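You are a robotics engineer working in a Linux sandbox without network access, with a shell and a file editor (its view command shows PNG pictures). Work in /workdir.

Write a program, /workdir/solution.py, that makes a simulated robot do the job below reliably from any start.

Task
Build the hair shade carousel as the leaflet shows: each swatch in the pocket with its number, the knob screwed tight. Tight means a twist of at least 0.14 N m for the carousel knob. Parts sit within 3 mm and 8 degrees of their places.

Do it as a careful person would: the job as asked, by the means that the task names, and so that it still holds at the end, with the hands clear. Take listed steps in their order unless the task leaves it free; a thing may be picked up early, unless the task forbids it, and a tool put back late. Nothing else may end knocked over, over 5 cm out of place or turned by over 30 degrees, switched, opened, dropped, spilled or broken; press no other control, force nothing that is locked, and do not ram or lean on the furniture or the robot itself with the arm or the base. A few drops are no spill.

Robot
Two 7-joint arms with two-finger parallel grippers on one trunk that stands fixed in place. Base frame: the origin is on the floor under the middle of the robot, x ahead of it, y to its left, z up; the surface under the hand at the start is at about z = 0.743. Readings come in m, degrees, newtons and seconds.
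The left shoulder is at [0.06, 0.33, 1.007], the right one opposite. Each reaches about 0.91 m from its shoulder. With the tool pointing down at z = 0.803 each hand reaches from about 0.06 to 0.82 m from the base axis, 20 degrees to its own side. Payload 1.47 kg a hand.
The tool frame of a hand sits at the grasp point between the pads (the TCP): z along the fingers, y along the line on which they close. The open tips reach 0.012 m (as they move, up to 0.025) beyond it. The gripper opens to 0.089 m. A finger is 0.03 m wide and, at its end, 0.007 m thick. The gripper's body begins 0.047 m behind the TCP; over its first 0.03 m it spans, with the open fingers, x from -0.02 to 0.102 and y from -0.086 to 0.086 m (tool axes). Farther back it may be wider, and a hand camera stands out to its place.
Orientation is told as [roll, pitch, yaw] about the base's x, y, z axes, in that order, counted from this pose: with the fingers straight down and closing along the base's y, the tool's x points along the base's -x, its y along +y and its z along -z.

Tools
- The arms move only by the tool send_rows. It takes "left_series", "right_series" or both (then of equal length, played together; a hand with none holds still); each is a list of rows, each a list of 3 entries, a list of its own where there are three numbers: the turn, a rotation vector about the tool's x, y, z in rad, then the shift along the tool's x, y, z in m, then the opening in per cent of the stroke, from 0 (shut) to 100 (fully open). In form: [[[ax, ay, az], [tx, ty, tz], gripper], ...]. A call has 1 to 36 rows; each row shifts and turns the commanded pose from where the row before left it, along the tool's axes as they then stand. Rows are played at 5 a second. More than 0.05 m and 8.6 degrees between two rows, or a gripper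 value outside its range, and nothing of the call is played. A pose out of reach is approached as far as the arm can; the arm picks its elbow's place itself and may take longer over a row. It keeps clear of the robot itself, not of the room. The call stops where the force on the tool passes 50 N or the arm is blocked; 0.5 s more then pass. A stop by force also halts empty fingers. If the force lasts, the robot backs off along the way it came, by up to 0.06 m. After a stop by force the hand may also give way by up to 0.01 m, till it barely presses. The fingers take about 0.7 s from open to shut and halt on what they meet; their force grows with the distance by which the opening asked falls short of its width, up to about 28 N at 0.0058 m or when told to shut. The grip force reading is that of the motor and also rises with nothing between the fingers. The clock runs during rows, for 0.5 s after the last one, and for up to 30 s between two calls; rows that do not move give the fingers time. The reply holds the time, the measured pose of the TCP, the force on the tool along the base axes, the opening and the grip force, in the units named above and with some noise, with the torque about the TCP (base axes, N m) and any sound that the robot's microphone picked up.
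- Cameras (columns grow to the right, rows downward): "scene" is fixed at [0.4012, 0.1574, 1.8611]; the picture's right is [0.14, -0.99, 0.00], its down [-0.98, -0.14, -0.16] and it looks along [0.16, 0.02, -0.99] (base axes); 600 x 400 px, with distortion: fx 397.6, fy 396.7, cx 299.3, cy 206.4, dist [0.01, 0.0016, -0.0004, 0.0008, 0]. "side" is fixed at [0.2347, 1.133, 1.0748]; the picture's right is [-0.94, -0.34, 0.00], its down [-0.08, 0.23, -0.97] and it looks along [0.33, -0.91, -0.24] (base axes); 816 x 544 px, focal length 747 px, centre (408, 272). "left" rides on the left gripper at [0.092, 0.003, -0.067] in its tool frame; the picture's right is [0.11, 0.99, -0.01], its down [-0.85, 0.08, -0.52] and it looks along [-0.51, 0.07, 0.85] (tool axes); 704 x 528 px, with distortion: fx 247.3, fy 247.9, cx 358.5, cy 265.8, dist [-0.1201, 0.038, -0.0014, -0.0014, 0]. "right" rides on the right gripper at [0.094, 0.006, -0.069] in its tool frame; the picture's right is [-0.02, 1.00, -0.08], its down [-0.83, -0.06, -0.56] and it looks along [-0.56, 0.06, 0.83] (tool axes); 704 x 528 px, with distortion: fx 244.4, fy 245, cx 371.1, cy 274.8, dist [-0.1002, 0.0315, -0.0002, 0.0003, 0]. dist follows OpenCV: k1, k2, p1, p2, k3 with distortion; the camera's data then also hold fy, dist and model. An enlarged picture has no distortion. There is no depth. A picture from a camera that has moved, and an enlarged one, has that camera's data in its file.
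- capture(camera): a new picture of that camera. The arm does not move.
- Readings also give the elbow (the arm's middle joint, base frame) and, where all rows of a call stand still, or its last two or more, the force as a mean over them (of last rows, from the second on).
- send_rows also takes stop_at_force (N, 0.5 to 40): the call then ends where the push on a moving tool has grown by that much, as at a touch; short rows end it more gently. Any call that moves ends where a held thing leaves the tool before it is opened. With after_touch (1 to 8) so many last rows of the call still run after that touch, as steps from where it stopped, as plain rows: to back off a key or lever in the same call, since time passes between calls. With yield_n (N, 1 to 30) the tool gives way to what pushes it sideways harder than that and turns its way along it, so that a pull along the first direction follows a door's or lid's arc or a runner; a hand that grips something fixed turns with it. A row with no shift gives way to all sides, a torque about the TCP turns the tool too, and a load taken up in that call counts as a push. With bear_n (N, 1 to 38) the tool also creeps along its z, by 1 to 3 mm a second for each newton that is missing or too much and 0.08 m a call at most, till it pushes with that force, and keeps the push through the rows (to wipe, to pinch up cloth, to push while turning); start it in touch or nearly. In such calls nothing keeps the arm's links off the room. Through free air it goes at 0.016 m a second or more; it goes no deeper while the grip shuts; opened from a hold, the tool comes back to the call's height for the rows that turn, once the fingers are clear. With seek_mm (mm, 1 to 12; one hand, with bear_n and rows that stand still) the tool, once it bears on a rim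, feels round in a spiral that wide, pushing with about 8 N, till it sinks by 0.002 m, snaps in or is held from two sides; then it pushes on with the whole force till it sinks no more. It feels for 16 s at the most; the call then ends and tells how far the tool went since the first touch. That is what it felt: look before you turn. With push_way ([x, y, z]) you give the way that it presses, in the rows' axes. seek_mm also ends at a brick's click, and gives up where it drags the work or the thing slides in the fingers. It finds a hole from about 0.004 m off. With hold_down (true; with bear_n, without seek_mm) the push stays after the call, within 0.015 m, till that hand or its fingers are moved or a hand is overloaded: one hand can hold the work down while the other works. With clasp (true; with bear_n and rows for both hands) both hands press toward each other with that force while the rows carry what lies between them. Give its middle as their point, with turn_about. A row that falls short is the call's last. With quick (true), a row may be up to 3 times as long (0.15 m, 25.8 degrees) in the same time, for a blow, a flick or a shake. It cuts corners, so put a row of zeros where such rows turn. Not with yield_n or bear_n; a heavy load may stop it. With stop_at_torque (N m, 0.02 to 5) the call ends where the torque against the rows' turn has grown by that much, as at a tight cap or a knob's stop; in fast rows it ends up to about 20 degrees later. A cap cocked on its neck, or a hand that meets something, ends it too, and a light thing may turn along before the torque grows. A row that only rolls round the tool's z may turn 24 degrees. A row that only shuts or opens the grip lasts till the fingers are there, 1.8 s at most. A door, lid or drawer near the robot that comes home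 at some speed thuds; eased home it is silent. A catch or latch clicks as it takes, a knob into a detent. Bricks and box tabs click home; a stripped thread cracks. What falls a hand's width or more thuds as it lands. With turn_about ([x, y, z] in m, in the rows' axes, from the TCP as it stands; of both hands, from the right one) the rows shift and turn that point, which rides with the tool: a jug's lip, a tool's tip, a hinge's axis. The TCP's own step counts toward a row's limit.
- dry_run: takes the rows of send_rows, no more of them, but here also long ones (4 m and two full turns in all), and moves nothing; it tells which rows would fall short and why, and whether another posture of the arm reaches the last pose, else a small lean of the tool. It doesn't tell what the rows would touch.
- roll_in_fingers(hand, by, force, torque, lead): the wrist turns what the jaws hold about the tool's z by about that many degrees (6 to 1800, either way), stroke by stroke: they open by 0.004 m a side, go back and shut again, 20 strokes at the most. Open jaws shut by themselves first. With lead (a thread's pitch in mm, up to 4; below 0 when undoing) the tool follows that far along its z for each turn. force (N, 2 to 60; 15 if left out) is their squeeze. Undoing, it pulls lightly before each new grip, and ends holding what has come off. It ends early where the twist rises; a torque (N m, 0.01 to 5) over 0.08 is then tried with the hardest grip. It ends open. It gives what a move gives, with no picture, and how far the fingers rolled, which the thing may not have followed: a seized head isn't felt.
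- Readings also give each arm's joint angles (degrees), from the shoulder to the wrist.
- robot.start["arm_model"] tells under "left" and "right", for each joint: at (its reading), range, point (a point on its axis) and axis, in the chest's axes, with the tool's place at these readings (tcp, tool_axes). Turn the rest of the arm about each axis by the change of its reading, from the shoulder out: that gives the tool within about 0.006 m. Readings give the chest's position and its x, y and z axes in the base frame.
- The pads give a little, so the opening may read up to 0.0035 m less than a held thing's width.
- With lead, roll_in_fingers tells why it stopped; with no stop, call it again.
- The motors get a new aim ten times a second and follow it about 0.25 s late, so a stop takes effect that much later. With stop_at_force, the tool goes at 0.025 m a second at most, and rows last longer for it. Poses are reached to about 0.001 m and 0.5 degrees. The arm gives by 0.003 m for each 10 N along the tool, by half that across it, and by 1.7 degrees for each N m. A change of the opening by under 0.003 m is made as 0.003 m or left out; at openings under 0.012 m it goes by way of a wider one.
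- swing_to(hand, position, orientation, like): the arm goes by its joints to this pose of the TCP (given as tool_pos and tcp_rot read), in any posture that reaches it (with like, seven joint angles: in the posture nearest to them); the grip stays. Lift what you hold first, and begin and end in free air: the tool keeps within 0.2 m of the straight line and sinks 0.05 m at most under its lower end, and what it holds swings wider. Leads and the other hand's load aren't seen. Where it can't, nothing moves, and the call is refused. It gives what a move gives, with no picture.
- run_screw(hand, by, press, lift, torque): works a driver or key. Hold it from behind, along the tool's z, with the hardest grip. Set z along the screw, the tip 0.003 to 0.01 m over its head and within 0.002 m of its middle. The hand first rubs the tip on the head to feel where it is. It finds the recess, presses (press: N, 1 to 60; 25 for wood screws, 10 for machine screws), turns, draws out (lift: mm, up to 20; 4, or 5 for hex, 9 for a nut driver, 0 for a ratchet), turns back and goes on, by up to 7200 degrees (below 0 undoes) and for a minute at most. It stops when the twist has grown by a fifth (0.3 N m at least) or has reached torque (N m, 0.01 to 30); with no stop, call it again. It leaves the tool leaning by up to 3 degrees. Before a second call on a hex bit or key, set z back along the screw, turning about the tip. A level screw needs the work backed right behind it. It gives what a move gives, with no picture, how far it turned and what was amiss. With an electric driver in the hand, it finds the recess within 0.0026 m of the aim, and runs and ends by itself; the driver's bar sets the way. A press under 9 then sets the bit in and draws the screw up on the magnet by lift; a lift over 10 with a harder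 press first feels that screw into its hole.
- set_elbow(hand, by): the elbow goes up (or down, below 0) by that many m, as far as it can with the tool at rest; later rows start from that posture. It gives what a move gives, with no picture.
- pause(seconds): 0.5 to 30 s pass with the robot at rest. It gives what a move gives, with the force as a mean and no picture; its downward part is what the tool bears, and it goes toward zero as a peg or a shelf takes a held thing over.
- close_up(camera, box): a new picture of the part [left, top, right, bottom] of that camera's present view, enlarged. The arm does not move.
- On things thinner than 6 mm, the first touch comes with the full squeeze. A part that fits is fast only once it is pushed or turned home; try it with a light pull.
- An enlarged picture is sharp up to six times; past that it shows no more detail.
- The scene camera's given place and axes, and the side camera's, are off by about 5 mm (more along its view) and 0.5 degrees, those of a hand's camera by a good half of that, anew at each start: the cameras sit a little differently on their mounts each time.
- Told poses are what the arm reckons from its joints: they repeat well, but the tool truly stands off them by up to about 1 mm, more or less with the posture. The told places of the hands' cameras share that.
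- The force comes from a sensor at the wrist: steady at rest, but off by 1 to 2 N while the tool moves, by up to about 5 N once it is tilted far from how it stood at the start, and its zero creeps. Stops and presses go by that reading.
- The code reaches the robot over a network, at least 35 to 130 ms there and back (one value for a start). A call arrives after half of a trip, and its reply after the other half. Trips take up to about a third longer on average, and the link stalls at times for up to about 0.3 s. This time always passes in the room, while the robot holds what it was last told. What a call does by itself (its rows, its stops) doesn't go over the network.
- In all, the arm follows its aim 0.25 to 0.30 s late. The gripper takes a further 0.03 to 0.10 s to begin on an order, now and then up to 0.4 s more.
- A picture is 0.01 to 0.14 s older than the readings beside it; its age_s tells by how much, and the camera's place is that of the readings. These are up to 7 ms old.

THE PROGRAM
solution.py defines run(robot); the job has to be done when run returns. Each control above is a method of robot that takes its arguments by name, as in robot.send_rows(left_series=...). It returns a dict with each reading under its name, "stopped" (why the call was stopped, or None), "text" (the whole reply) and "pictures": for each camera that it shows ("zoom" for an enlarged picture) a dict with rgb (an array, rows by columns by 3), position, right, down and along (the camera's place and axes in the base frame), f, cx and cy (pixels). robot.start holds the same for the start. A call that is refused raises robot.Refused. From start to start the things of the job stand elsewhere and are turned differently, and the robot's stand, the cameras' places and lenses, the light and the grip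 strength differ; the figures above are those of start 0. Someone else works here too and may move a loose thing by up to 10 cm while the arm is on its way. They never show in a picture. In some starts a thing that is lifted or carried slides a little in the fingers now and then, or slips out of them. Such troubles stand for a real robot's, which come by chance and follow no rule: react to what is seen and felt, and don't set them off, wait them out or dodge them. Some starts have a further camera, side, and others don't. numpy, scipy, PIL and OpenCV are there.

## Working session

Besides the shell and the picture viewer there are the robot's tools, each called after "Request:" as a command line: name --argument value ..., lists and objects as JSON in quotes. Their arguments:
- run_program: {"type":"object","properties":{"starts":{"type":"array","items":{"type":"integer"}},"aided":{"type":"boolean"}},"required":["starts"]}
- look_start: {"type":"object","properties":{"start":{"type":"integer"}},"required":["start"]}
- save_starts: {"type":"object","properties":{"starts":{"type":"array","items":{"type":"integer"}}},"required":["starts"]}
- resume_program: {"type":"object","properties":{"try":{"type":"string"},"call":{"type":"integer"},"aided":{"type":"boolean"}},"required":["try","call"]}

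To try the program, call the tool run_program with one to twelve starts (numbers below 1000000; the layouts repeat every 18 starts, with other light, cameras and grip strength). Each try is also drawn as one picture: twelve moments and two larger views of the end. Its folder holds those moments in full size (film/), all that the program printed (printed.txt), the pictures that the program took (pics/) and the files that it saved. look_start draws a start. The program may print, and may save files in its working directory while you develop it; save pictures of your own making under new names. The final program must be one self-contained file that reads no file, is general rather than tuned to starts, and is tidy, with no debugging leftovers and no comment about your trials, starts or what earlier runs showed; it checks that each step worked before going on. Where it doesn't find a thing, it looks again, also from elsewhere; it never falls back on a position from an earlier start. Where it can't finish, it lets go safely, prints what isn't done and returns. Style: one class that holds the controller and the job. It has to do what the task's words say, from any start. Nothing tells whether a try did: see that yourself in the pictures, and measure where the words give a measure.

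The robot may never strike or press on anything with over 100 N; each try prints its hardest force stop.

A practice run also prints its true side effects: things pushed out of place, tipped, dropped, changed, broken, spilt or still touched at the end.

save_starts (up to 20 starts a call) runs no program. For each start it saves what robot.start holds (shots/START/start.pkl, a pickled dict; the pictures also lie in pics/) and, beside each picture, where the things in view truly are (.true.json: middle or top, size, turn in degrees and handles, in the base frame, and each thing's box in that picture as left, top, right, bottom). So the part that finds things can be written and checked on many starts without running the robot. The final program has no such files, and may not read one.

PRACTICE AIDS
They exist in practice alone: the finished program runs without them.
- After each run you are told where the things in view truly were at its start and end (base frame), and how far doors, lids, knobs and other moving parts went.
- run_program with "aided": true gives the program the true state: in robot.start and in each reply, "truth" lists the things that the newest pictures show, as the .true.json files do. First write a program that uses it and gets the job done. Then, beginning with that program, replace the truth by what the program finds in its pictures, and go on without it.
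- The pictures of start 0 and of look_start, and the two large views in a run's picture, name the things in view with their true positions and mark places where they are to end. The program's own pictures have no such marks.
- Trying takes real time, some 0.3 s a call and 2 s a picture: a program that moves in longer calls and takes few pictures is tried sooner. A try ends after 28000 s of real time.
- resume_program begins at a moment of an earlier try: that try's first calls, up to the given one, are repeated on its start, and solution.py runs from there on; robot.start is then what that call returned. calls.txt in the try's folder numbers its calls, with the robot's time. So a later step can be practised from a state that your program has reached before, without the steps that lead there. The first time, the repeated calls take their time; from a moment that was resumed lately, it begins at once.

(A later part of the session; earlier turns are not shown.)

```bash
cd /workdir && cat src/5_motion.py src/6_measure.py
```

```text
    # ------------------------------------------------------------------ moving

    def call(self, control, **arguments):
        reply = getattr(self.robot, control)(**arguments)
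        self.state.update(reply)
        return reply

    def tool(self, hand):
        """The measured pose of a hand's TCP."""
        pose = self.frame(self.state[f"{hand}_tool_pos"])
        turn = Rotation.from_euler("xyz", self.state[f"{hand}_tcp_rot"], degrees=True)
        pose[:3, :3] = turn.as_matrix() * (-1, 1, -1)
        return pose

    def tool_pose(self, position, heading, lean=0):
        """Fingers down, the camera's side facing the heading, the tips leaning that way."""
        return (self.frame(position, (0, 0, heading)) @ self.frame(turn=(0, -lean, 0))
                @ self.frame(turn=(180, 0, 0)))

    def outward(self, hand, position):
        return self.bearing(position - SHOULDER[hand])

    def attitude(self, hand, tool):
        """The tool's spin, counted from having its camera outward, and its tilt from upright."""
        tilt = self.turn_between(np.array([0, 0, -1]), tool[:3, 2])
        heading = self.bearing((self.frame(turn=-tilt) @ tool)[:3, 0])
        return (heading - self.outward(hand, tool[:3, 3]) + 180) % 360 - 180, tilt

    def in_reach(self, hand, tool):
        """Whether the wrist is neither too far from the shoulder, too near nor too twisted."""
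        x, y, z = self.apply(inv(tool), SHOULDER[hand])
        span = np.hypot(np.hypot(x, y) - 0.076, z + 0.247)
        return 0.27 < span < 0.638 and abs(self.attitude(hand, tool)[0]) <= MAX_SPIN

    def lowest_point(self, hand, tool):
        boxes = self.gripper_boxes(tool, self.state[f"{hand}_width"])
        if self.load and self.load.hand == hand:
            boxes += self.part_boxes(self.load.name, tool @ self.load.grip)
        return self.box_points(boxes)[:, 2].min()

    def free_height(self):
        """The height above which nothing stands on the table."""
        tops = [self.box_points(self.part_boxes(*part))[:, 2].max() for part in self.where.items()]
        return max([self.table + 0.097] + tops) + 0.015

    def path(self, hand, start, goal, step=0.03):
        """Poses along a straight line; the wrist turns the way that avoids its stop."""
        ends = []
        for pose in (start, goal):
            spin, tilt = self.attitude(hand, pose)
            ends.append(np.r_[pose[:3, 3], tilt, spin + self.outward(hand, pose[:3, 3])])
        change = ends[1] - ends[0]
        count = 1 + int(max(norm(change[:3]) / step, (norm(change[3:6]) + abs(change[6])) / 8))
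        return [self.frame(values[:3], values[3:6]) @ self.tool_pose((0, 0, 0), values[6])
                for values in np.linspace(*ends, count + 1)[1:]]

    def play(self, hand, poses, **options):
        """Sends the hand through the poses; returns why it stopped early, if it did."""
        steps = [inv(before) @ after for before, after in zip([self.aim[hand]] + poses, poses)]
        rows = [[np.radians(self.turn_of(step)).round(8).tolist(), step[:3, 3].round(8).tolist(),
                 float(100 * (self.opening[hand] / STROKE))] for step in steps]
        for first in range(0, len(rows), 36):
            series = {f"{hand}_series": rows[first:first + 36]}
            stopped = self.call("send_rows", **series, **options)["stopped"]
            if stopped:
                self.aim[hand] = self.tool(hand)
                return stopped
        self.aim[hand] = poses[-1]
        return None

    def settle(self, hand, poses):
        """Plays the poses, comes to rest and brings the reckoned aim in line with the arm."""
        stopped = self.play(hand, poses + poses[-1:] * 3)
        miss = inv(self.aim[hand]) @ self.tool(hand)
        arrived = not stopped and norm(miss[:3, 3]) < 0.0013 and norm(self.turn_of(miss)) < 1
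        share = 0.4 if arrived else 1
        self.aim[hand] = self.aim[hand] @ self.frame(share * miss[:3, 3],
                                                     share * self.turn_of(miss))
        self.check_load()
        if stopped and "left the tool" not in stopped:
            raise RuntimeError(f"the {hand} arm was {stopped}")
        return arrived

    def go(self, hand, goal, step=0.015):
        """Moves straight to a pose."""
        for _ in range(3):
            if self.settle(hand, self.path(hand, self.aim[hand], goal, step)):
                return
        raise RuntimeError(f"the {hand} hand does not get to its place")

    def travel(self, hand, goal):
        """Moves to a pose over the top of everything, once the other hand is out of the way."""
        for other in self.at_work - {hand}:
            self.park(other)
        self.at_work.add(hand)
        self.fly(hand, goal)

    def park(self, hand):
        self.fly(hand, self.tool_pose(PARKED[hand], self.outward(hand, PARKED[hand])))
        self.at_work.discard(hand)

    def fly(self, hand, goal):
        height = self.free_height()

        def aloft(pose, extra=0):
            return self.raised(pose, max(0, height + extra - self.lowest_point(hand, pose)))

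        start, end = aloft(self.aim[hand]), aloft(goal)
        poses = self.path(hand, self.aim[hand], start, 0.015)
        self.settle(hand, poses + [aloft(pose) for pose in self.path(hand, start, end)])
        miss = inv(end) @ self.tool(hand)
        if norm(miss[:3, 3]) > 0.01 or norm(self.turn_of(miss)) > 4:
            self.go(hand, aloft(self.aim[hand], 0.06))
            high = aloft(goal, 0.06)
            turn = Rotation.from_matrix(high[:3, :3] * (-1, 1, -1)).as_euler("xyz", degrees=True)
            self.call("swing_to", hand=hand, position=high[:3, 3].tolist(),
                      orientation=turn.tolist())
            self.aim[hand] = self.tool(hand)
        if norm(goal[:3, 3] - self.aim[hand][:3, 3]) > 0.001:
            self.go(hand, goal)

    def lower(self, hand, goal, force, step):
        """Feels straight down to a pose; returns how far above it something stopped the hand."""
        short = 0.0
        if self.play(hand, self.path(hand, self.aim[hand], goal, step), stop_at_force=force):
            short = self.tool(hand)[2, 3] - goal[2, 3]
            self.aim[hand] = self.raised(goal, short)
        self.check_load()
        return short

    def set_opening(self, hand, width):
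        width = min(width, STROKE)
        if width != self.opening[hand]:
            self.opening[hand] = width
            self.play(hand, [self.aim[hand]])
        if self.state[f"{hand}_width"] < width - 0.003:
            self.play(hand, [self.aim[hand]] * 4)

    def check_load(self):
        """Gives a held part up for lost once the fingers have closed on nothing."""
        if self.load and self.state[f"{self.load.hand}_width"] < 0.004:
            load, self.load = self.load, None
            self.last_seen[load.name] = self.middle(load.name, self.tool(load.hand) @ load.grip)
            raise RuntimeError(f"{self.title(load.name)} slipped out of the fingers")

    # ------------------------------------------------------------------ pictures

    def picture(self, camera, point, radius):
        """An enlarged picture that takes in a ball round the point."""
        lens = self.lens[camera]
        pose = self.tool(camera) @ lens.pose if camera in HANDS else lens.pose
        x, y, depth = self.apply(inv(pose), point)
        ray = np.array([x, y]) / max(depth, 0.01)
        squeeze = 1 + lens.barrel * min(ray @ ray, 1.0)
        spread = radius / max(depth, 0.01) * np.sqrt(1 + ray @ ray) * squeeze
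        half = lens.size / 2 * np.clip(2 * lens.f * spread / lens.size[1], 1 / 6, 1)
        middle = np.clip(lens.centre + lens.f * ray * squeeze, half, lens.size - half)
        box = [int(round(value)) for value in (*middle - half, *middle + half)]
        reply = self.call("close_up", camera=camera, box=box)
        return self.view_of(camera, reply["pictures"]["zoom"])

    def view_of(self, camera, data):
        pose = np.eye(4)
        pose[:3] = np.stack([data[key] for key in ("right", "down", "along", "position")], 1)
        pose[:3, :3] = Rotation.from_matrix(pose[:3, :3]).as_matrix()
        image = cv2.GaussianBlur(data["rgb"].astype(np.float32), (0, 0), 0.8)
        gripper = []
        if camera in HANDS:
            gripper = self.gripper_boxes(self.tool(camera), self.state[f"{camera}_width"])
        return SimpleNamespace(
            camera=camera, pose=pose, f=data["f"], centre=np.array([data["cx"], data["cy"]]) - 0.5,
            size=np.array(image.shape[1::-1]), barrel=data.get("dist", [0])[0], image=image,
            brass=self.brassiness(image), gripper=gripper)

    def eye(self, view):
        """The camera's pose, with the measured error of its mount taken out."""
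        return view.pose @ self.mount.get(view.camera, np.eye(4))

    def project(self, view, points, eye=None):
        seen = self.apply(inv(self.eye(view) if eye is None else eye), points)
        return view.centre + view.f * seen[..., :2] / np.maximum(seen[..., 2:], 1e-3)

    def pixel_size(self, view, point):
        return max(self.apply(inv(view.pose), point)[2], 0.02) / view.f

    @staticmethod
    def in_picture(view, pixels):
        return ((pixels > 3) & (pixels < view.size - 4)).all(-1)

    @staticmethod
    def sample(image, pixels):
        grid = pixels.reshape(-1, pixels.shape[-2], 2).astype(np.float32)
        values = [cv2.remap(image, grid[row:row + 30000], None, cv2.INTER_LINEAR,
                            borderMode=cv2.BORDER_REPLICATE) for row in range(0, len(grid), 30000)]
        return np.concatenate(values).reshape(pixels.shape[:-1] + image.shape[2:])

    @staticmethod
    def level_grid(x_range, y_range, height, spacing):
        x, y = np.meshgrid(np.arange(*x_range, spacing), np.arange(*y_range, spacing),
                           indexing="ij")
        return np.stack([x, y, np.full_like(x, height)], -1)

    @staticmethod
    def peaks(scores, apart, count):
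        """The indices of the highest local maxima, the best first."""
        found = np.argwhere((scores == ndimage.maximum_filter(scores, apart)) & (scores > 0))
        return [tuple(index) for index in found[np.argsort(-scores[tuple(found.T)])[:count]]]

    @staticmethod
    def brassiness(image):
        """How yellow each pixel is against the picture's prevailing grey."""
        red, green, blue = np.moveaxis(image / (np.median(image[::4, ::4], (0, 1)) + 1), -1, 0)
        yellow = np.minimum(red, green)
        return (250 * np.clip((yellow - blue) / (yellow + 0.15), 0.06, 0.3)).astype(np.float32)

    # ------------------------------------------------------------------ measuring

    def visible_edges(self, name, pose, view, alone=False):
        """The edge samples of a part that neither the gripper nor a known part hides."""
        eye = self.eye(view)[:3, 3]
        edges = self.edges(name, self.apply(inv(pose), eye) / self.unit)
        edges[:, :3] *= self.unit
        boxes = view.gripper + ([] if name in BRASS else self.part_boxes(name, pose))
        for other, place in self.where.items():
            if other != name and not alone and norm(place[:3, 3] - pose[:3, 3]) < 0.2:
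                boxes += self.part_boxes(other, place)
        return edges[~self.hidden(self.apply(pose, edges[:, :3]), eye, boxes)]

    def edge_pixels(self, view, edges):
        """Where edge samples lie in the picture, and the direction to their left."""
        pixels = self.project(view, edges[:, :3])
        along = self.project(view, edges[:, :3] + 1e-4 * edges[:, 3:6]) - pixels
        return pixels, along[:, ::-1] * (1, -1) / (norm(along, axis=1)[:, None] + 1e-12)

    @staticmethod
    def gradients(view, blur):
        """The directions in which brightness and brassiness rise, shortened where it is faint."""
        blur = max(blur, 0.6)
        slopes = [np.stack(np.gradient(cv2.GaussianBlur(image, (0, 0), blur))[::-1], -1)
                  for image in (view.image.mean(2), view.brass)]
        return np.dstack([slope / (norm(slope, axis=2, keepdims=True) + np.float32(2 / blur))
                          for slope in slopes])

    def match_outline(self, name, pose, view, slopes, shifts, anywhere=False):
        """How well the part's outline suits the picture at each of the shifts from a pose."""
        edges = self.moved_edges(pose, self.visible_edges(name, pose, view, anywhere))
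        edges = edges[::1 + len(edges) // 170]
        if len(edges) < 12:
            return np.zeros(shifts.shape[:-1])
        left, brass = self.edge_pixels(view, edges)[1], abs(edges[:, 6:]) == 2
        left = np.hstack([left * ~brass, left * brass])
        scores = []
        for row in shifts:
            pixels = self.project(view, row[:, None] + edges[:, :3])
            agree = (self.sample(slopes, pixels) * left).sum(-1) * self.in_picture(view, pixels)
            scores.append(np.where(edges[:, 6], agree * np.sign(edges[:, 6]), abs(agree)).mean(1))
        return np.array(scores)

    def nearest_edges(self, view, pixels, left, contrast, reach):
        """The offset from each pixel to the most likely edge across it, and whether it has one."""
        steps = np.arange(-reach - 2, reach + 2.01, 0.5)
        across = pixels[:, None] + steps[:, None] * left[:, None]
        along = left[:, None, ::-1] * (-1, 1)
        colour, brass = (sum(self.sample(image, across + side * along) for side in (-1.5, 0, 1.5))
                         for image in (view.image, view.brass))
        profile = np.where(abs(contrast)[:, None, None] == 2, brass[..., None], colour) / 3
        change = profile[:, 2:] - profile[:, :-2]
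        strength = norm(change, axis=2) * (change.sum(2) * contrast[:, None] >= 0)
        before, here, after = strength[:, :-2], strength[:, 1:-1], strength[:, 2:]
        steps = steps[2:-2]
        merit = ((here >= before) & (here > after)) * here ** 0.7
        merit = merit * np.exp(-0.75 * (steps / reach) ** 2)
        best = np.arange(len(pixels)), merit.argmax(1)
        bend = np.minimum(before[best] - 2 * here[best] + after[best], -1e-6)
        offset = steps[best[1]] + 0.25 * (before[best] - after[best]) / bend
        found = (here[best] > 2.5) & (merit[best] > 0)
        return np.where(found, offset, 0), found

    def fit(self, name, guess, views, slack, reach=0.003, anchor=None):
        """Fits a part's edges to pictures; returns its pose and the share of edges that agree.

        slack tells how far off the guess may be: three shifts and three turns in the anchor's
        frame. Seven further values free the parts' size and the camera's mount as well, and the
        fit then corrects these.
        """
        slack = np.r_[slack, np.zeros(13 - len(slack))]
        free = np.flatnonzero(slack)
        anchor = self.frame(self.middle(name, guess)) if anchor is None else anchor
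        camera = views[0].camera
        unit, mount = self.unit, self.mount.get(camera, np.eye(4))

        def unpack(values):
            values = values * slack
            pose = anchor @ self.frame(values[:3], values[3:6]) @ inv(anchor) @ guess
            return pose, unit * (1 + values[6]), mount @ self.frame(values[7:10], values[10:])

        def misses(values, matches):
            pose, size, seat = unpack(values)
            return np.concatenate([
                ((self.project(view, self.apply(pose, points * size), view.pose @ seat) - pixels)
                 * left).sum(1) for view, points, pixels, left in matches])

        values = np.zeros(13)
        pixel = min(self.pixel_size(view, anchor[:3, 3]) for view in views)
        finest = 2 + (0.0007 / pixel if name in BRASS else 0)
        for span in [*np.geomspace(finest + reach / pixel, finest, 6), finest]:
            pose = unpack(values)[0]
            matches, expected = [], 0
            for view in views:
                edges = self.visible_edges(name, pose, view)
                pixels, left = self.edge_pixels(view, self.moved_edges(pose, edges))
                shown = self.in_picture(view, pixels)
                if shown.any():
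                    offset, found = self.nearest_edges(view, pixels, left, edges[:, 6], span)
                    found &= shown
                    expected += shown.sum()
                    matches.append((view, edges[found, :3] / self.unit,
                                    (pixels + offset[:, None] * left)[found], left[found]))
            if sum(len(match[1]) for match in matches) < 15:
                return guess, 0.0
            miss = misses(values, matches)
            slope = np.stack([1e3 * (misses(values + 1e-3 * np.eye(13)[index], matches) - miss)
                              for index in free], 1)
            step = np.zeros(len(free))
            for _ in range(8):
                weight = (4 / finest / (1 + (3 * (miss + slope @ step) / span) ** 2)) ** 2
                step = -np.linalg.solve(slope.T * weight @ slope + np.eye(len(free)),
                                        slope.T * weight @ miss + values[free])
            values[free] += step
            if slack[6:].any():
                self.unit, self.mount[camera] = unpack(values)[1:]
        return unpack(values)[0], (abs(miss + slope @ step) < 0.75 * finest).sum() / expected

    def middle(self, name, pose):
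        """The point of a part that the cameras aim at."""
        height = {"foot": 12, "ring": 7, "wheel": 8, "knob": 12}.get(name, LABEL_CENTRE[2])
        return self.apply(pose, (0, 0, height * self.unit))

    # ------------------------------------------------------------------ reading numbers

    def number_templates(self):
        """The eight numbers as patterns of 27 x 19 samples, with zero mean and unit length."""
        patterns = []
        for shade in SHADES:
            sheet = np.ones((190, 270), np.float32)
            outlines = [np.round(points / 0.07 + (134.5, 94.5)).astype(np.int32)
                        for points in self.lettering(shade)]
            sheet = cv2.GaussianBlur(cv2.fillPoly(sheet, outlines, 0), (0, 0), 5)
            pattern = cv2.resize(sheet, (27, 19), interpolation=cv2.INTER_AREA).ravel()
            patterns.append((pattern - pattern.mean()) / norm(pattern - pattern.mean()))
        return np.array(patterns)

    def read_print(self, view, grey, frames, size, play):
        """How like each number the print is in each frame, and where in the frame it fits best."""
        x, y = np.meshgrid(np.arange(-13 - play, 14 + play), np.arange(-9 - play, 10 + play))
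        spacing = 0.7 * size * self.unit
        grid = np.stack([x, y, 0 * x], -1) * spacing
        patches = self.sample(grey, self.project(view, [self.apply(at, grid) for at in frames]))
        patches = ndimage.gaussian_filter(patches, (0, 0.6, 0.6))
        windows = sliding_window_view(patches, (19, 27), (1, 2)).reshape(len(frames), -1, 19 * 27)
        spread = (windows.std(2, keepdims=True) + 0.5) * np.sqrt(19 * 27)
        likeness = windows @ self.templates.T / spread
        row, column = np.divmod(likeness.argmax(1), 2 * play + 1)
        return likeness.max(1), np.stack([column - play, row - play, 0 * row], -1) * spacing

    def read_wheel(self, pose, view):
        """How like each number the print beside each pocket is, be it dark or light."""
        frames = [pose @ self.frame(turn=(0, 0, 45 * index))
                  @ self.frame(np.array([85.4, 0, DISC_TOP]) * self.unit, (0, 0, 90))
                  for index in range(8)]
        grey = view.image.mean(2)
        return np.maximum(*(self.read_print(view, ink * grey, frames, 1.46, 2)[0]
                            for ink in (1, -1)))

    def reads_as(self, shade, pose, view):
        """Whether the label of a swatch at this pose shows the shade's number."""
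        frames = [pose @ self.frame(turn=(0, 0, turn))
                  @ self.print_frame(np.array(LABEL_CENTRE) * self.unit) for turn in (0, 180)]
        likeness = self.read_print(view, view.image.min(2), frames, 1, 1)[0].max(0)
        return SHADES[likeness.argmax()] == shade and likeness.max() > 0.75

    def spot_labels(self, view, point, radius, attitudes):
        """Looks for labels about level with a point; returns the likeliest pose of each swatch."""
        grey, eye = view.image.min(2), self.eye(view)[:3, 3]
        grid = self.level_grid(*(point[:2, None] + (-radius, radius)), point[2], 0.7 * self.unit)
        pixels = self.project(view, grid)
        ink = cv2.morphologyEx(self.sample(grey, pixels), cv2.MORPH_BLACKHAT, np.ones((7, 7)))
        ink = cv2.GaussianBlur(ink ** 2 * self.in_picture(view, pixels), (0, 0), 7.5)
        label = self.print_frame(np.array(LABEL_CENTRE) * self.unit)
        found = {}
        for index in self.peaks(ink, 9, 70):
            way = (eye - grid[index]) / norm(eye - grid[index])
            frames = [self.frame(grid[index]) @ attitude @ self.print_frame((0, 0, 0))
                      for attitude in attitudes if attitude[:3, 0] @ way > 0.15]
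            if not frames:
                continue
            likeness, shifts = self.read_print(view, grey, frames, 1, 6)
            best = np.unravel_index(likeness.argmax(), likeness.shape)
            shade = SHADES[best[1]]
            if likeness[best] > found.get(shade, (0.62,))[0]:
                found[shade] = (likeness[best],
                                frames[best[0]] @ self.frame(shifts[best]) @ inv(label))
        return {shade: pose for shade, (_, pose) in found.items()}
```

```bash
cd /workdir && cat src/7_shapes.py; cat dev/dbg.py dev/off.py dev/mk.sh dev/p.sh dev/rep.py dev/sv.py
```

```text
    # ------------------------------------------------------------------ shapes
    # An edge sample is a row of point, tangent and contrast: 1 where the picture is brighter on
    # the tangent's left, 2 where it is more brassy there, below 0 for the reverse and 0 where it
    # may be either.

    def edges(self, name, eye):
        """The edges that a part shows to an eye, both in the part's own frame."""
        if name in SHADES:
            side = self.frame(turn=(0, 0, 0 if eye[0] > 0 else 180))
            label = side @ self.print_frame(LABEL_CENTRE)
            wide, high = LABEL_HALF_SIZE
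            border = np.array([(-wide, -high), (wide, -high), (wide, high), (-wide, high)])
            found = [self.moved_edges(label, self.loop(points, 1.0))
                     for points in self.lettering(name) + [border]]
            found += [self.box_outline(box, eye, 0) for box in SWATCH_BOXES[:2]]
        elif name == "wheel":
            found = [self.round_outline("hub", eye, -1), self.arc(BORE_RADIUS, 34, 24, -1)]
            border = self.line((72.14, -1.96, DISC_TOP), (96.62, -2.67, DISC_TOP), 6, -1)
            sector = np.vstack([
                self.arc(96.62, DISC_TOP, 10, -1, 19), self.arc(72.14, DISC_TOP, 8, 1, 19),
                self.moved_edges(self.frame(turn=(0, 0, 22.5)), border * (1, 1, 1, 1, 1, 1, -1)),
                self.moved_edges(self.frame(turn=(0, 0, -22.5)), border * (1, -1, 1, 1, -1, 1, 1))])
            for index in range(8):
                pocket = self.pocket_frame(index, 1)
                outline = self.box_outline(POCKET_BOX, self.apply(inv(pocket), eye), -1)
                found += [self.moved_edges(self.frame(turn=(0, 0, 45 * index)), sector),
                          self.moved_edges(pocket, outline)]
        elif name == "foot":
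            found = [self.arc(*PROFILES["foot"][1], 90, 0), self.flanks(5.96, 36, 66, eye, 0),
                     self.flanks(4.09, 69, 79, eye, 0), self.arc(2.9, POST_TOP, 10, 0)]
        else:
            found = [self.round_outline(name, eye, 2)]
            radius, top = PROFILES[name][-1]
            if eye[2] > top:
                found.append(self.arc(BORE_RADIUS if name == "ring" else radius, top, 36, 0))
        return np.vstack(found)

    def round_outline(self, profile, eye, contrast):
        """The silhouette of a convex turned shape."""
        corners = np.array(PROFILES[profile], float)
        closed = np.vstack([(0, corners[0, 1]), corners, (0, corners[-1, 1])])
        steps = np.diff(closed, axis=0)
        widest = corners[corners[:, 0] == corners[:, 0].max()]
        found = [self.flanks(widest[0, 0], widest[0, 1], widest[-1, 1], eye, contrast)]
        for (radius, height), before, after in zip(corners, steps, steps[1:]):
            circle = self.arc(radius, height, int(40 + radius), contrast)
            out = circle[:, :2] @ eye[:2] / radius - radius
            below, above = (step[1] * out - step[0] * (eye[2] - height) > 0
                            for step in (before, after))
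            circle[below, 6] *= -1
            found.append(circle[below != above])
        return np.vstack(found)

    def flanks(self, radius, low, high, eye, contrast):
        """The two straight sides of a cylinder's silhouette."""
        distance = norm(eye[:2])
        if distance < radius + 0.15 * abs(eye[2]):
            return np.empty((0, 7))
        count = int(np.clip((high - low) * distance / norm(eye) / 1.5, 2, 8))
        found = []
        for side in (1, -1):
            angle = np.arctan2(eye[1], eye[0]) + side * np.arccos(radius / distance)
            x, y = radius * np.cos(angle), radius * np.sin(angle)
            found.append(self.line((x, y, low), (x, y, high), count, side * contrast))
        return np.vstack(found)

    def box_outline(self, box, eye, contrast):
        """The silhouette of a box."""
        (x0, y0, low), (x1, y1, high) = box
        corners = [(x0, y0), (x1, y0), (x1, y1), (x0, y1)]
        shown = [eye[1] < y0, eye[0] > x1, eye[1] > y1, eye[0] < x0]
        found = []
        for side, (start, end) in enumerate(zip(corners, corners[1:] + corners[:1])):
            sign = contrast if shown[side] else -contrast
            count = 7 if side % 2 else 4
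            if shown[side] != (eye[2] < low):
                found.append(self.line((*start, low), (*end, low), count, sign))
            if shown[side] != (eye[2] > high):
                found.append(self.line((*start, high), (*end, high), count, -sign))
            if shown[side] != shown[side - 1] and norm(eye[:2]) > 0.4 * abs(eye[2]):
                found.append(self.line((*start, low), (*start, high), 4, -sign))
        return np.vstack(found)

    @staticmethod
    def lettering(shade):
        """The outlines of a number, about the middle of its label."""
        size, baseline = TYPESETTING.get(shade, USUAL_TYPESETTING)
        advances = [3.565 if character == "." else 7.13 for character in shade]
        left = -0.235 - size * sum(advances) / 2
        outlines = []
        for character, advance in zip(shade, advances):
            for contour in GLYPHS[character].split("|"):
                points = np.array([pair.split(",") for pair in contour.split()], float) / 10
                outlines.append(0.995 * ((points - (0, 0.3)) * size + (left, baseline)))
            left += advance * size
        return outlines

    def print_frame(self, centre):
        """The frame of upright print that faces along x: x to its right and y up."""
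        return self.frame(centre, (0, 0, 90)) @ self.frame(turn=(90, 0, 0))

    def pocket_frame(self, index, unit):
        """Where a seated swatch stands, in the wheel's frame."""
        place = np.array([POCKET_RADIUS, 0, DISC_TOP]) * unit
        return self.frame(turn=(0, 0, 45 * index)) @ self.frame(place)

    def part_boxes(self, name, pose):
        """A part as boxes: (pose, low corner, high corner)."""
        if name in SHADES:
            return [(pose, *np.array(box) * self.unit) for box in SWATCH_BOXES]
        boxes = []
        for profile in ROUND_PARTS[name]:
            corners = np.array(PROFILES[profile]) * self.unit
            radius = corners[:, 0].max()
            heights = corners[corners[:, 0] > 0.7 * radius, 1]
            long, short = 0.96 * radius, 0.26 * radius
            boxes += [(pose @ self.frame(turn=(0, 0, turn)), np.array([-long, -short, heights[0]]),
                       np.array([long, short, heights[-1]])) for turn in range(0, 180, 30)]
        if name == "wheel":
            boxes += [(pose @ self.pocket_frame(index, self.unit),
                       *np.array(POCKET_BOX) * self.unit) for index in range(8)]
        return boxes

    def gripper_boxes(self, tool, width):
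        """The gripper as boxes; its fingers draw back as they open."""
        boxes = [(tool, *np.array(box)) for box in BODY_BOXES]
        for turn in (0, 180):
            finger = (tool @ self.frame(turn=(0, 0, turn))
                      @ self.frame((0, width / 2, self.tip_length(width) - 0.025)))
            boxes += [(finger, *np.array(box)) for box in FINGER_BOXES]
        return boxes

    @staticmethod
    def tip_length(width):
        """How far the fingertips reach beyond the TCP at an opening."""
        return np.sqrt(0.055 ** 2 - ((width - 0.018) / 2) ** 2) - 0.030

    def box_points(self, boxes, spacing=np.inf):
        """Points that fill the boxes; by default only their corners."""
        points = [np.empty((0, 3))]
        for pose, low, high in boxes:
            axes = [np.linspace(a, b, 2 + int((b - a) / spacing)) for a, b in zip(low, high)]
            points.append(self.apply(pose, np.stack(np.meshgrid(*axes), -1).reshape(-1, 3)))
        return np.vstack(points)

    def hidden(self, points, eye, boxes):
        """Which of the points one of the boxes hides from the eye."""
        covered = np.zeros(len(points), bool)
        skin = 0.002 / norm(eye - points, axis=1)
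        for pose, low, high in boxes:
            start = self.apply(inv(pose), points)
            way = self.apply(inv(pose), eye) - start + 1e-12
            ends = np.stack([(low + 0.0002 - start) / way, (high - 0.0002 - start) / way])
            enters, leaves = ends.min(0).max(1), ends.max(0).min(1)
            covered |= (leaves > np.maximum(enters, skin)) & (leaves < 1)
        return covered

    # ------------------------------------------------------------------ geometry

    @staticmethod
    def line(start, end, count, contrast):
        start, way = np.array(start, float), np.subtract(end, start)
        points = start + np.linspace(0.14, 0.86, count)[:, None] * way
        return np.hstack([points, np.tile([*way / norm(way), contrast], (count, 1))])

    @staticmethod
    def arc(radius, height, count, contrast, half_angle=180):
        angle = np.radians(half_angle) * ((2 * np.arange(count) + 1) / count - 1)
        cos, sin, one = np.cos(angle), np.sin(angle), np.ones(count)
        return np.stack([radius * cos, radius * sin, height * one, -sin, cos, 0 * one,
                         contrast * one], 1)

    @staticmethod
    def loop(corners, spacing):
        """Edge samples round a flat outline that is brighter on its left, without its corners."""
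        closed = np.vstack([corners, corners[:1]])
        run = np.r_[0, np.cumsum(norm(np.diff(closed, axis=0), axis=1))]
        stations = np.arange(spacing / 2, run[-1], spacing)
        before, points, after = (
            np.stack([np.interp((stations + shift) % run[-1], run, axis) for axis in closed.T], 1)
            for shift in (-0.4, 0, 0.4))
        chord = norm(after - before, axis=1)[:, None]
        samples = np.hstack([points, 0 * chord, (after - before) / chord, 0 * chord, chord / chord])
        return samples[chord[:, 0] > 0.76]

    def moved_edges(self, pose, edges):
        return np.hstack([self.apply(pose, edges[:, :3]), edges[:, 3:6] @ pose[:3, :3].T,
                          edges[:, 6:]])

    @staticmethod
    def frame(shift=(0, 0, 0), turn=(0, 0, 0)):
        pose = np.eye(4)
        pose[:3, :3] = cv2.Rodrigues(np.radians(np.array(turn, float)))[0]
        pose[:3, 3] = shift
        return pose

    @staticmethod
    def apply(pose, points):
        return np.asarray(points) @ pose[:3, :3].T + pose[:3, 3]

    @staticmethod
    def turn_of(pose):
        return Rotation.from_matrix(pose[:3, :3]).as_rotvec(degrees=True)

    @staticmethod
    def turn_between(first, second):
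        """The shortest turn that takes one direction to another."""
        axis = np.cross(first, second)
        return axis / (norm(axis) + 1e-12) * np.degrees(np.arctan2(norm(axis), first @ second))

    @staticmethod
    def bearing(vector):
        return np.degrees(np.arctan2(vector[1], vector[0]))

    def raised(self, pose, height):
        return self.frame((0, 0, height)) @ pose


def run(robot):
    CarouselBuilder(robot).build()


# ---- development harness (not part of the program)
import pickle as _pk, traceback as _tb, time as _tm
np.set_printoptions(precision=1,suppress=True,linewidth=200)
_NM=dict(zip('black brown purple red orange gold beige cream'.split(),SHADES))
class Dbg(CarouselBuilder):
    def __init__(s,robot):
        s.log=[]; s.T={}; s.n=0; s.fits=[]; s.take(robot.start); s.snaps={}; s.bad=0
        for c in('scene','left','right'):
            if c not in robot.start['pictures']: robot.start['pictures'][c]=robot.capture(camera=c)['pictures'][c]; s.n+=1
        super().__init__(robot)
    def snap(s): return _pk.dumps({k:v for k,v in s.__dict__.items() if k not in('robot','state','templates','lens','scene','log','fits','snaps','last','T','n','bad')})
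    def let_go(s):
        s.snaps[s.n]=s.snap()
        if len(s.log)>_LIM: raise SystemError('picture limit')
        super().let_go()
    def take(s,r):
        for t in r.get('truth') or []:
            n=t['name'].split(); s.T[_NM.get(n[0]) or n[1]]=t
    def call(s,control,**a):
        s.n+=1; r=super().call(control,**a); s.take(r); s.last=r
        for k in r:
            if 'out of reach' in k or 'sound' in k or 'hear' in k: print('  !!',s.n,k,r[k])
        if r['stopped']: print('  stop',s.n,r['stopped'][:90])
        return r
    def picture(s,camera,point,radius):
        v=super().picture(camera,point,radius); v.id=len(s.log); p=dict(s.last['pictures']['zoom']); p['rgb']=cv2.imencode('.jpg',p['rgb'],[1,97,cv2.IMWRITE_JPEG_SAMPLING_FACTOR,cv2.IMWRITE_JPEG_SAMPLING_FACTOR_444])[1]
        s.log.append(dict(cam=camera,pic=p,n=s.n,truth=s.last.get('truth'),st={k:x for k,x in s.state.items() if k not in('pictures','truth','text','arm_model')},
            me=s.snap(),by=[f.name for f in _tb.extract_stack() if f.name not in('views','picture')][-1]))
        if len(s.log)>_LIM+10: raise SystemError('picture limit')
        return v
    def vs(s,name,pose):
        t=s.T.get(name); o=f"{pose[:3,3]*1000} tilt {np.degrees(np.arccos(np.clip(pose[2,2],-1,1))):.1f}"
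        if t:
            h={'foot':40.3,'ring':5.15,'wheel':17,'knob':11}.get(name,41); o+=f" ERR {(s.apply(pose,(0,0,h*s.unit))-t['centre'])*1000} ttilt {t['tilt']}"
        return o
    def fit(s,name,guess,views,*a,**k):
        p,q=super().fit(name,guess,views,*a,**k); s.fits.append((name,[v.id for v in views],guess,p,q))
        print(f"  fit {name} v{[v.id for v in views]} {s.log[views[0].id]['by']} q{q:.2f}",s.vs(name,p)); return p,q
    def calibrate(s,hand):
        super().calibrate(hand); print('  cal',hand,round(s.unit*1000,4),s.T.get('wheel',{}).get('size'),s.mount[hand][:3,3]*1000,s.turn_of(s.mount[hand]).round(2).tolist(),[int(s.pocket_of[k]) for k in SHADES])
    def persist(s,step,*a):
        if not(a and s.is_seated(a[0])): print('STEP',step.__name__,*a,'call',s.n,'t',s.state['time'],'cpu',round(_tm.process_time()))
        return super().persist(step,*a)
    def lower(s,hand,*a):
        r=super().lower(hand,*a); print(f"  lower {s.n} left {r*1000:.1f} F",s.state[hand+'_force'],'w',s.state[hand+'_width']); return r
    def plan_grip(s,name,*a):
        r=super().plan_grip(name,*a)
        if r: sp,t=s.attitude(r[0],r[1]); print('  plan',name,r[0],'spin',round(sp),'lean',round(norm(t)),(inv(s.where[name])@r[1])[:3,3]*1000)
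        return r
    def twist_home(s,hand,*a):
        n=s.n; r=super().twist_home(hand,*a); print('  twist',r,'steps',s.n-n,s.state[hand+'_grasp_force']); return r
    def scan(s,name,guess,view,span,*a):
        r=super().scan(name,guess,view,span,*a)
        if span>.05: print(f'  scan {name} v{view.id} {r[1]:.2f}',s.vs(name,r[0]))
        return r
def run(robot):
    b=Dbg(robot)
    try: _go(b)
    except SystemError as e: print('ABORT',e)
    except Exception: print('CRASH',_tb.format_exc()[-900:])
    _pk.dump(b.snaps,open('snaps.pkl','wb'))
    _pk.dump((b.log,b.fits),open('log.pkl','wb'))
    print('\n'*3000)
_LIM=130
def _go(b): b.build()
# offline harness: builds the class without a robot
import sys,pickle,glob,time,numpy as np,cv2
sys.path.insert(0,'/workdir/dev'); from grid import grid
np.set_printoptions(precision=2,suppress=True,linewidth=170)
src=''
for f in sorted(glob.glob('/workdir/src/*.py')):
    src+=open(f).read()
    if f.endswith('0_head.py') and not glob.glob('/workdir/src/1_*'): src+='\nclass CarouselBuilder:\n'
exec(compile(src,'main','exec'))
def blank(k=1):
    b=CarouselBuilder.__new__(CarouselBuilder); b.unit=k/1000; b.mount={}; b.where={}; b.state={}; b.templates=b.number_templates(); b.table=.743; return b
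def V(b,e): b.state=e['st']; return b.view_of(e['cam'],e['pic'])
NM=dict(zip('black brown purple red orange gold beige cream'.split(),SHADES))
def truth(T):
    o={}
    for t in T or []:
        n=t['name'].split(); n=NM.get(n[0]) or n[1]
        if n=='tray': continue
        o[n]=CarouselBuilder.frame([*t['centre'][:2],t['foot_top_z'][0]],(0,0,t['yaw']-90))
    return o
def draw(b,v,items):
    im=v.image[:,:,::-1].clip(0,255).astype(np.uint8).copy()
    for n,p in items:
        for u in b.project(v,b.apply(p,b.visible_edges(n,p,v)[:,:3])).clip(-999,2000): cv2.circle(im,(int(u[0]*16),int(u[1]*16)),20,(0,255,0),-1,cv2.LINE_AA,4)
    return im
def d(b,p,q): return f"{(p[:3,3]-q[:3,3])*1000} {b.turn_of(p@inv(q))}"
def load(run):
    r=glob.glob(f'/workdir/runs/{int(run):03d}_*')[0]; return pickle.load(open(r+'/log.pkl','rb'))
def at(L,i):
    e=dict(L[i]); b=blank(); b.__dict__.update(pickle.loads(e['me'])); e['pic']=dict(e['pic'],rgb=cv2.imdecode(e['pic']['rgb'],1)); v=V(b,e); v.id=i; return b,v
cd /workdir; cat src/*.py > dev/main.py; if [ "$1" = final ]; then cp dev/main.py solution.py; else cat dev/main.py dev/dbg.py $1 > solution.py; fi; python3 -c "import ast;ast.parse(open('solution.py').read())"; awk 'length>100{print FILENAME": "FNR" too long"}' src/*.py; wc -l dev/main.py
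grep -v '^$' /workdir/runs/$(printf %03d $1)_*/printed.txt | cut -c1-${2:-170}
import glob
def rep(a,b,n=1):
    hits=[f for f in sorted(glob.glob('/workdir/src/*.py')) if a in open(f).read()]
    tot=sum(open(f).read().count(a) for f in hits)
    assert tot==n,(tot,hits,a)
    for f in hits:
        s=open(f).read(); open(f,'w').write(s.replace(a,b))
def method(name,new):
    import re
    for f in sorted(glob.glob('/workdir/src/*.py')):
        s=open(f).read(); m=re.search(r'(    @staticmethod\n)?    def %s\(.*?\n(?=\n    def |\n    @|\n    # ---|\n\ndef |\Z)'%name,s,re.S)
        if m:
            new=new.strip('\n'); open(f,'w').write(s[:m.start()]+new+'\n'+s[m.end():] if new else s[:m.start()-1]+s[m.end():]); return
    assert 0,name
from off import *
# sv.py cols width run:ids ...
ims=[]
for a in sys.argv[3:]:
    run,ids=a.split(':'); L,F=load(run)
    for i in map(int,ids.split(',')):
        b,v=at(L,i); im=draw(b,v,[(n,p) for n,vs,g,p,q in F if i in vs]); w=int(sys.argv[2]); im=cv2.resize(im,(w,w*im.shape[0]//im.shape[1]),interpolation=cv2.INTER_AREA)
        cv2.putText(im,f"{run}:{i} {L[i]['by']} c{L[i]['n']}",(3,12),0,.45,(0,255,255),1); ims.append(im)
cv2.imwrite('/workdir/v/a.png',grid(ims,int(sys.argv[1])))
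```

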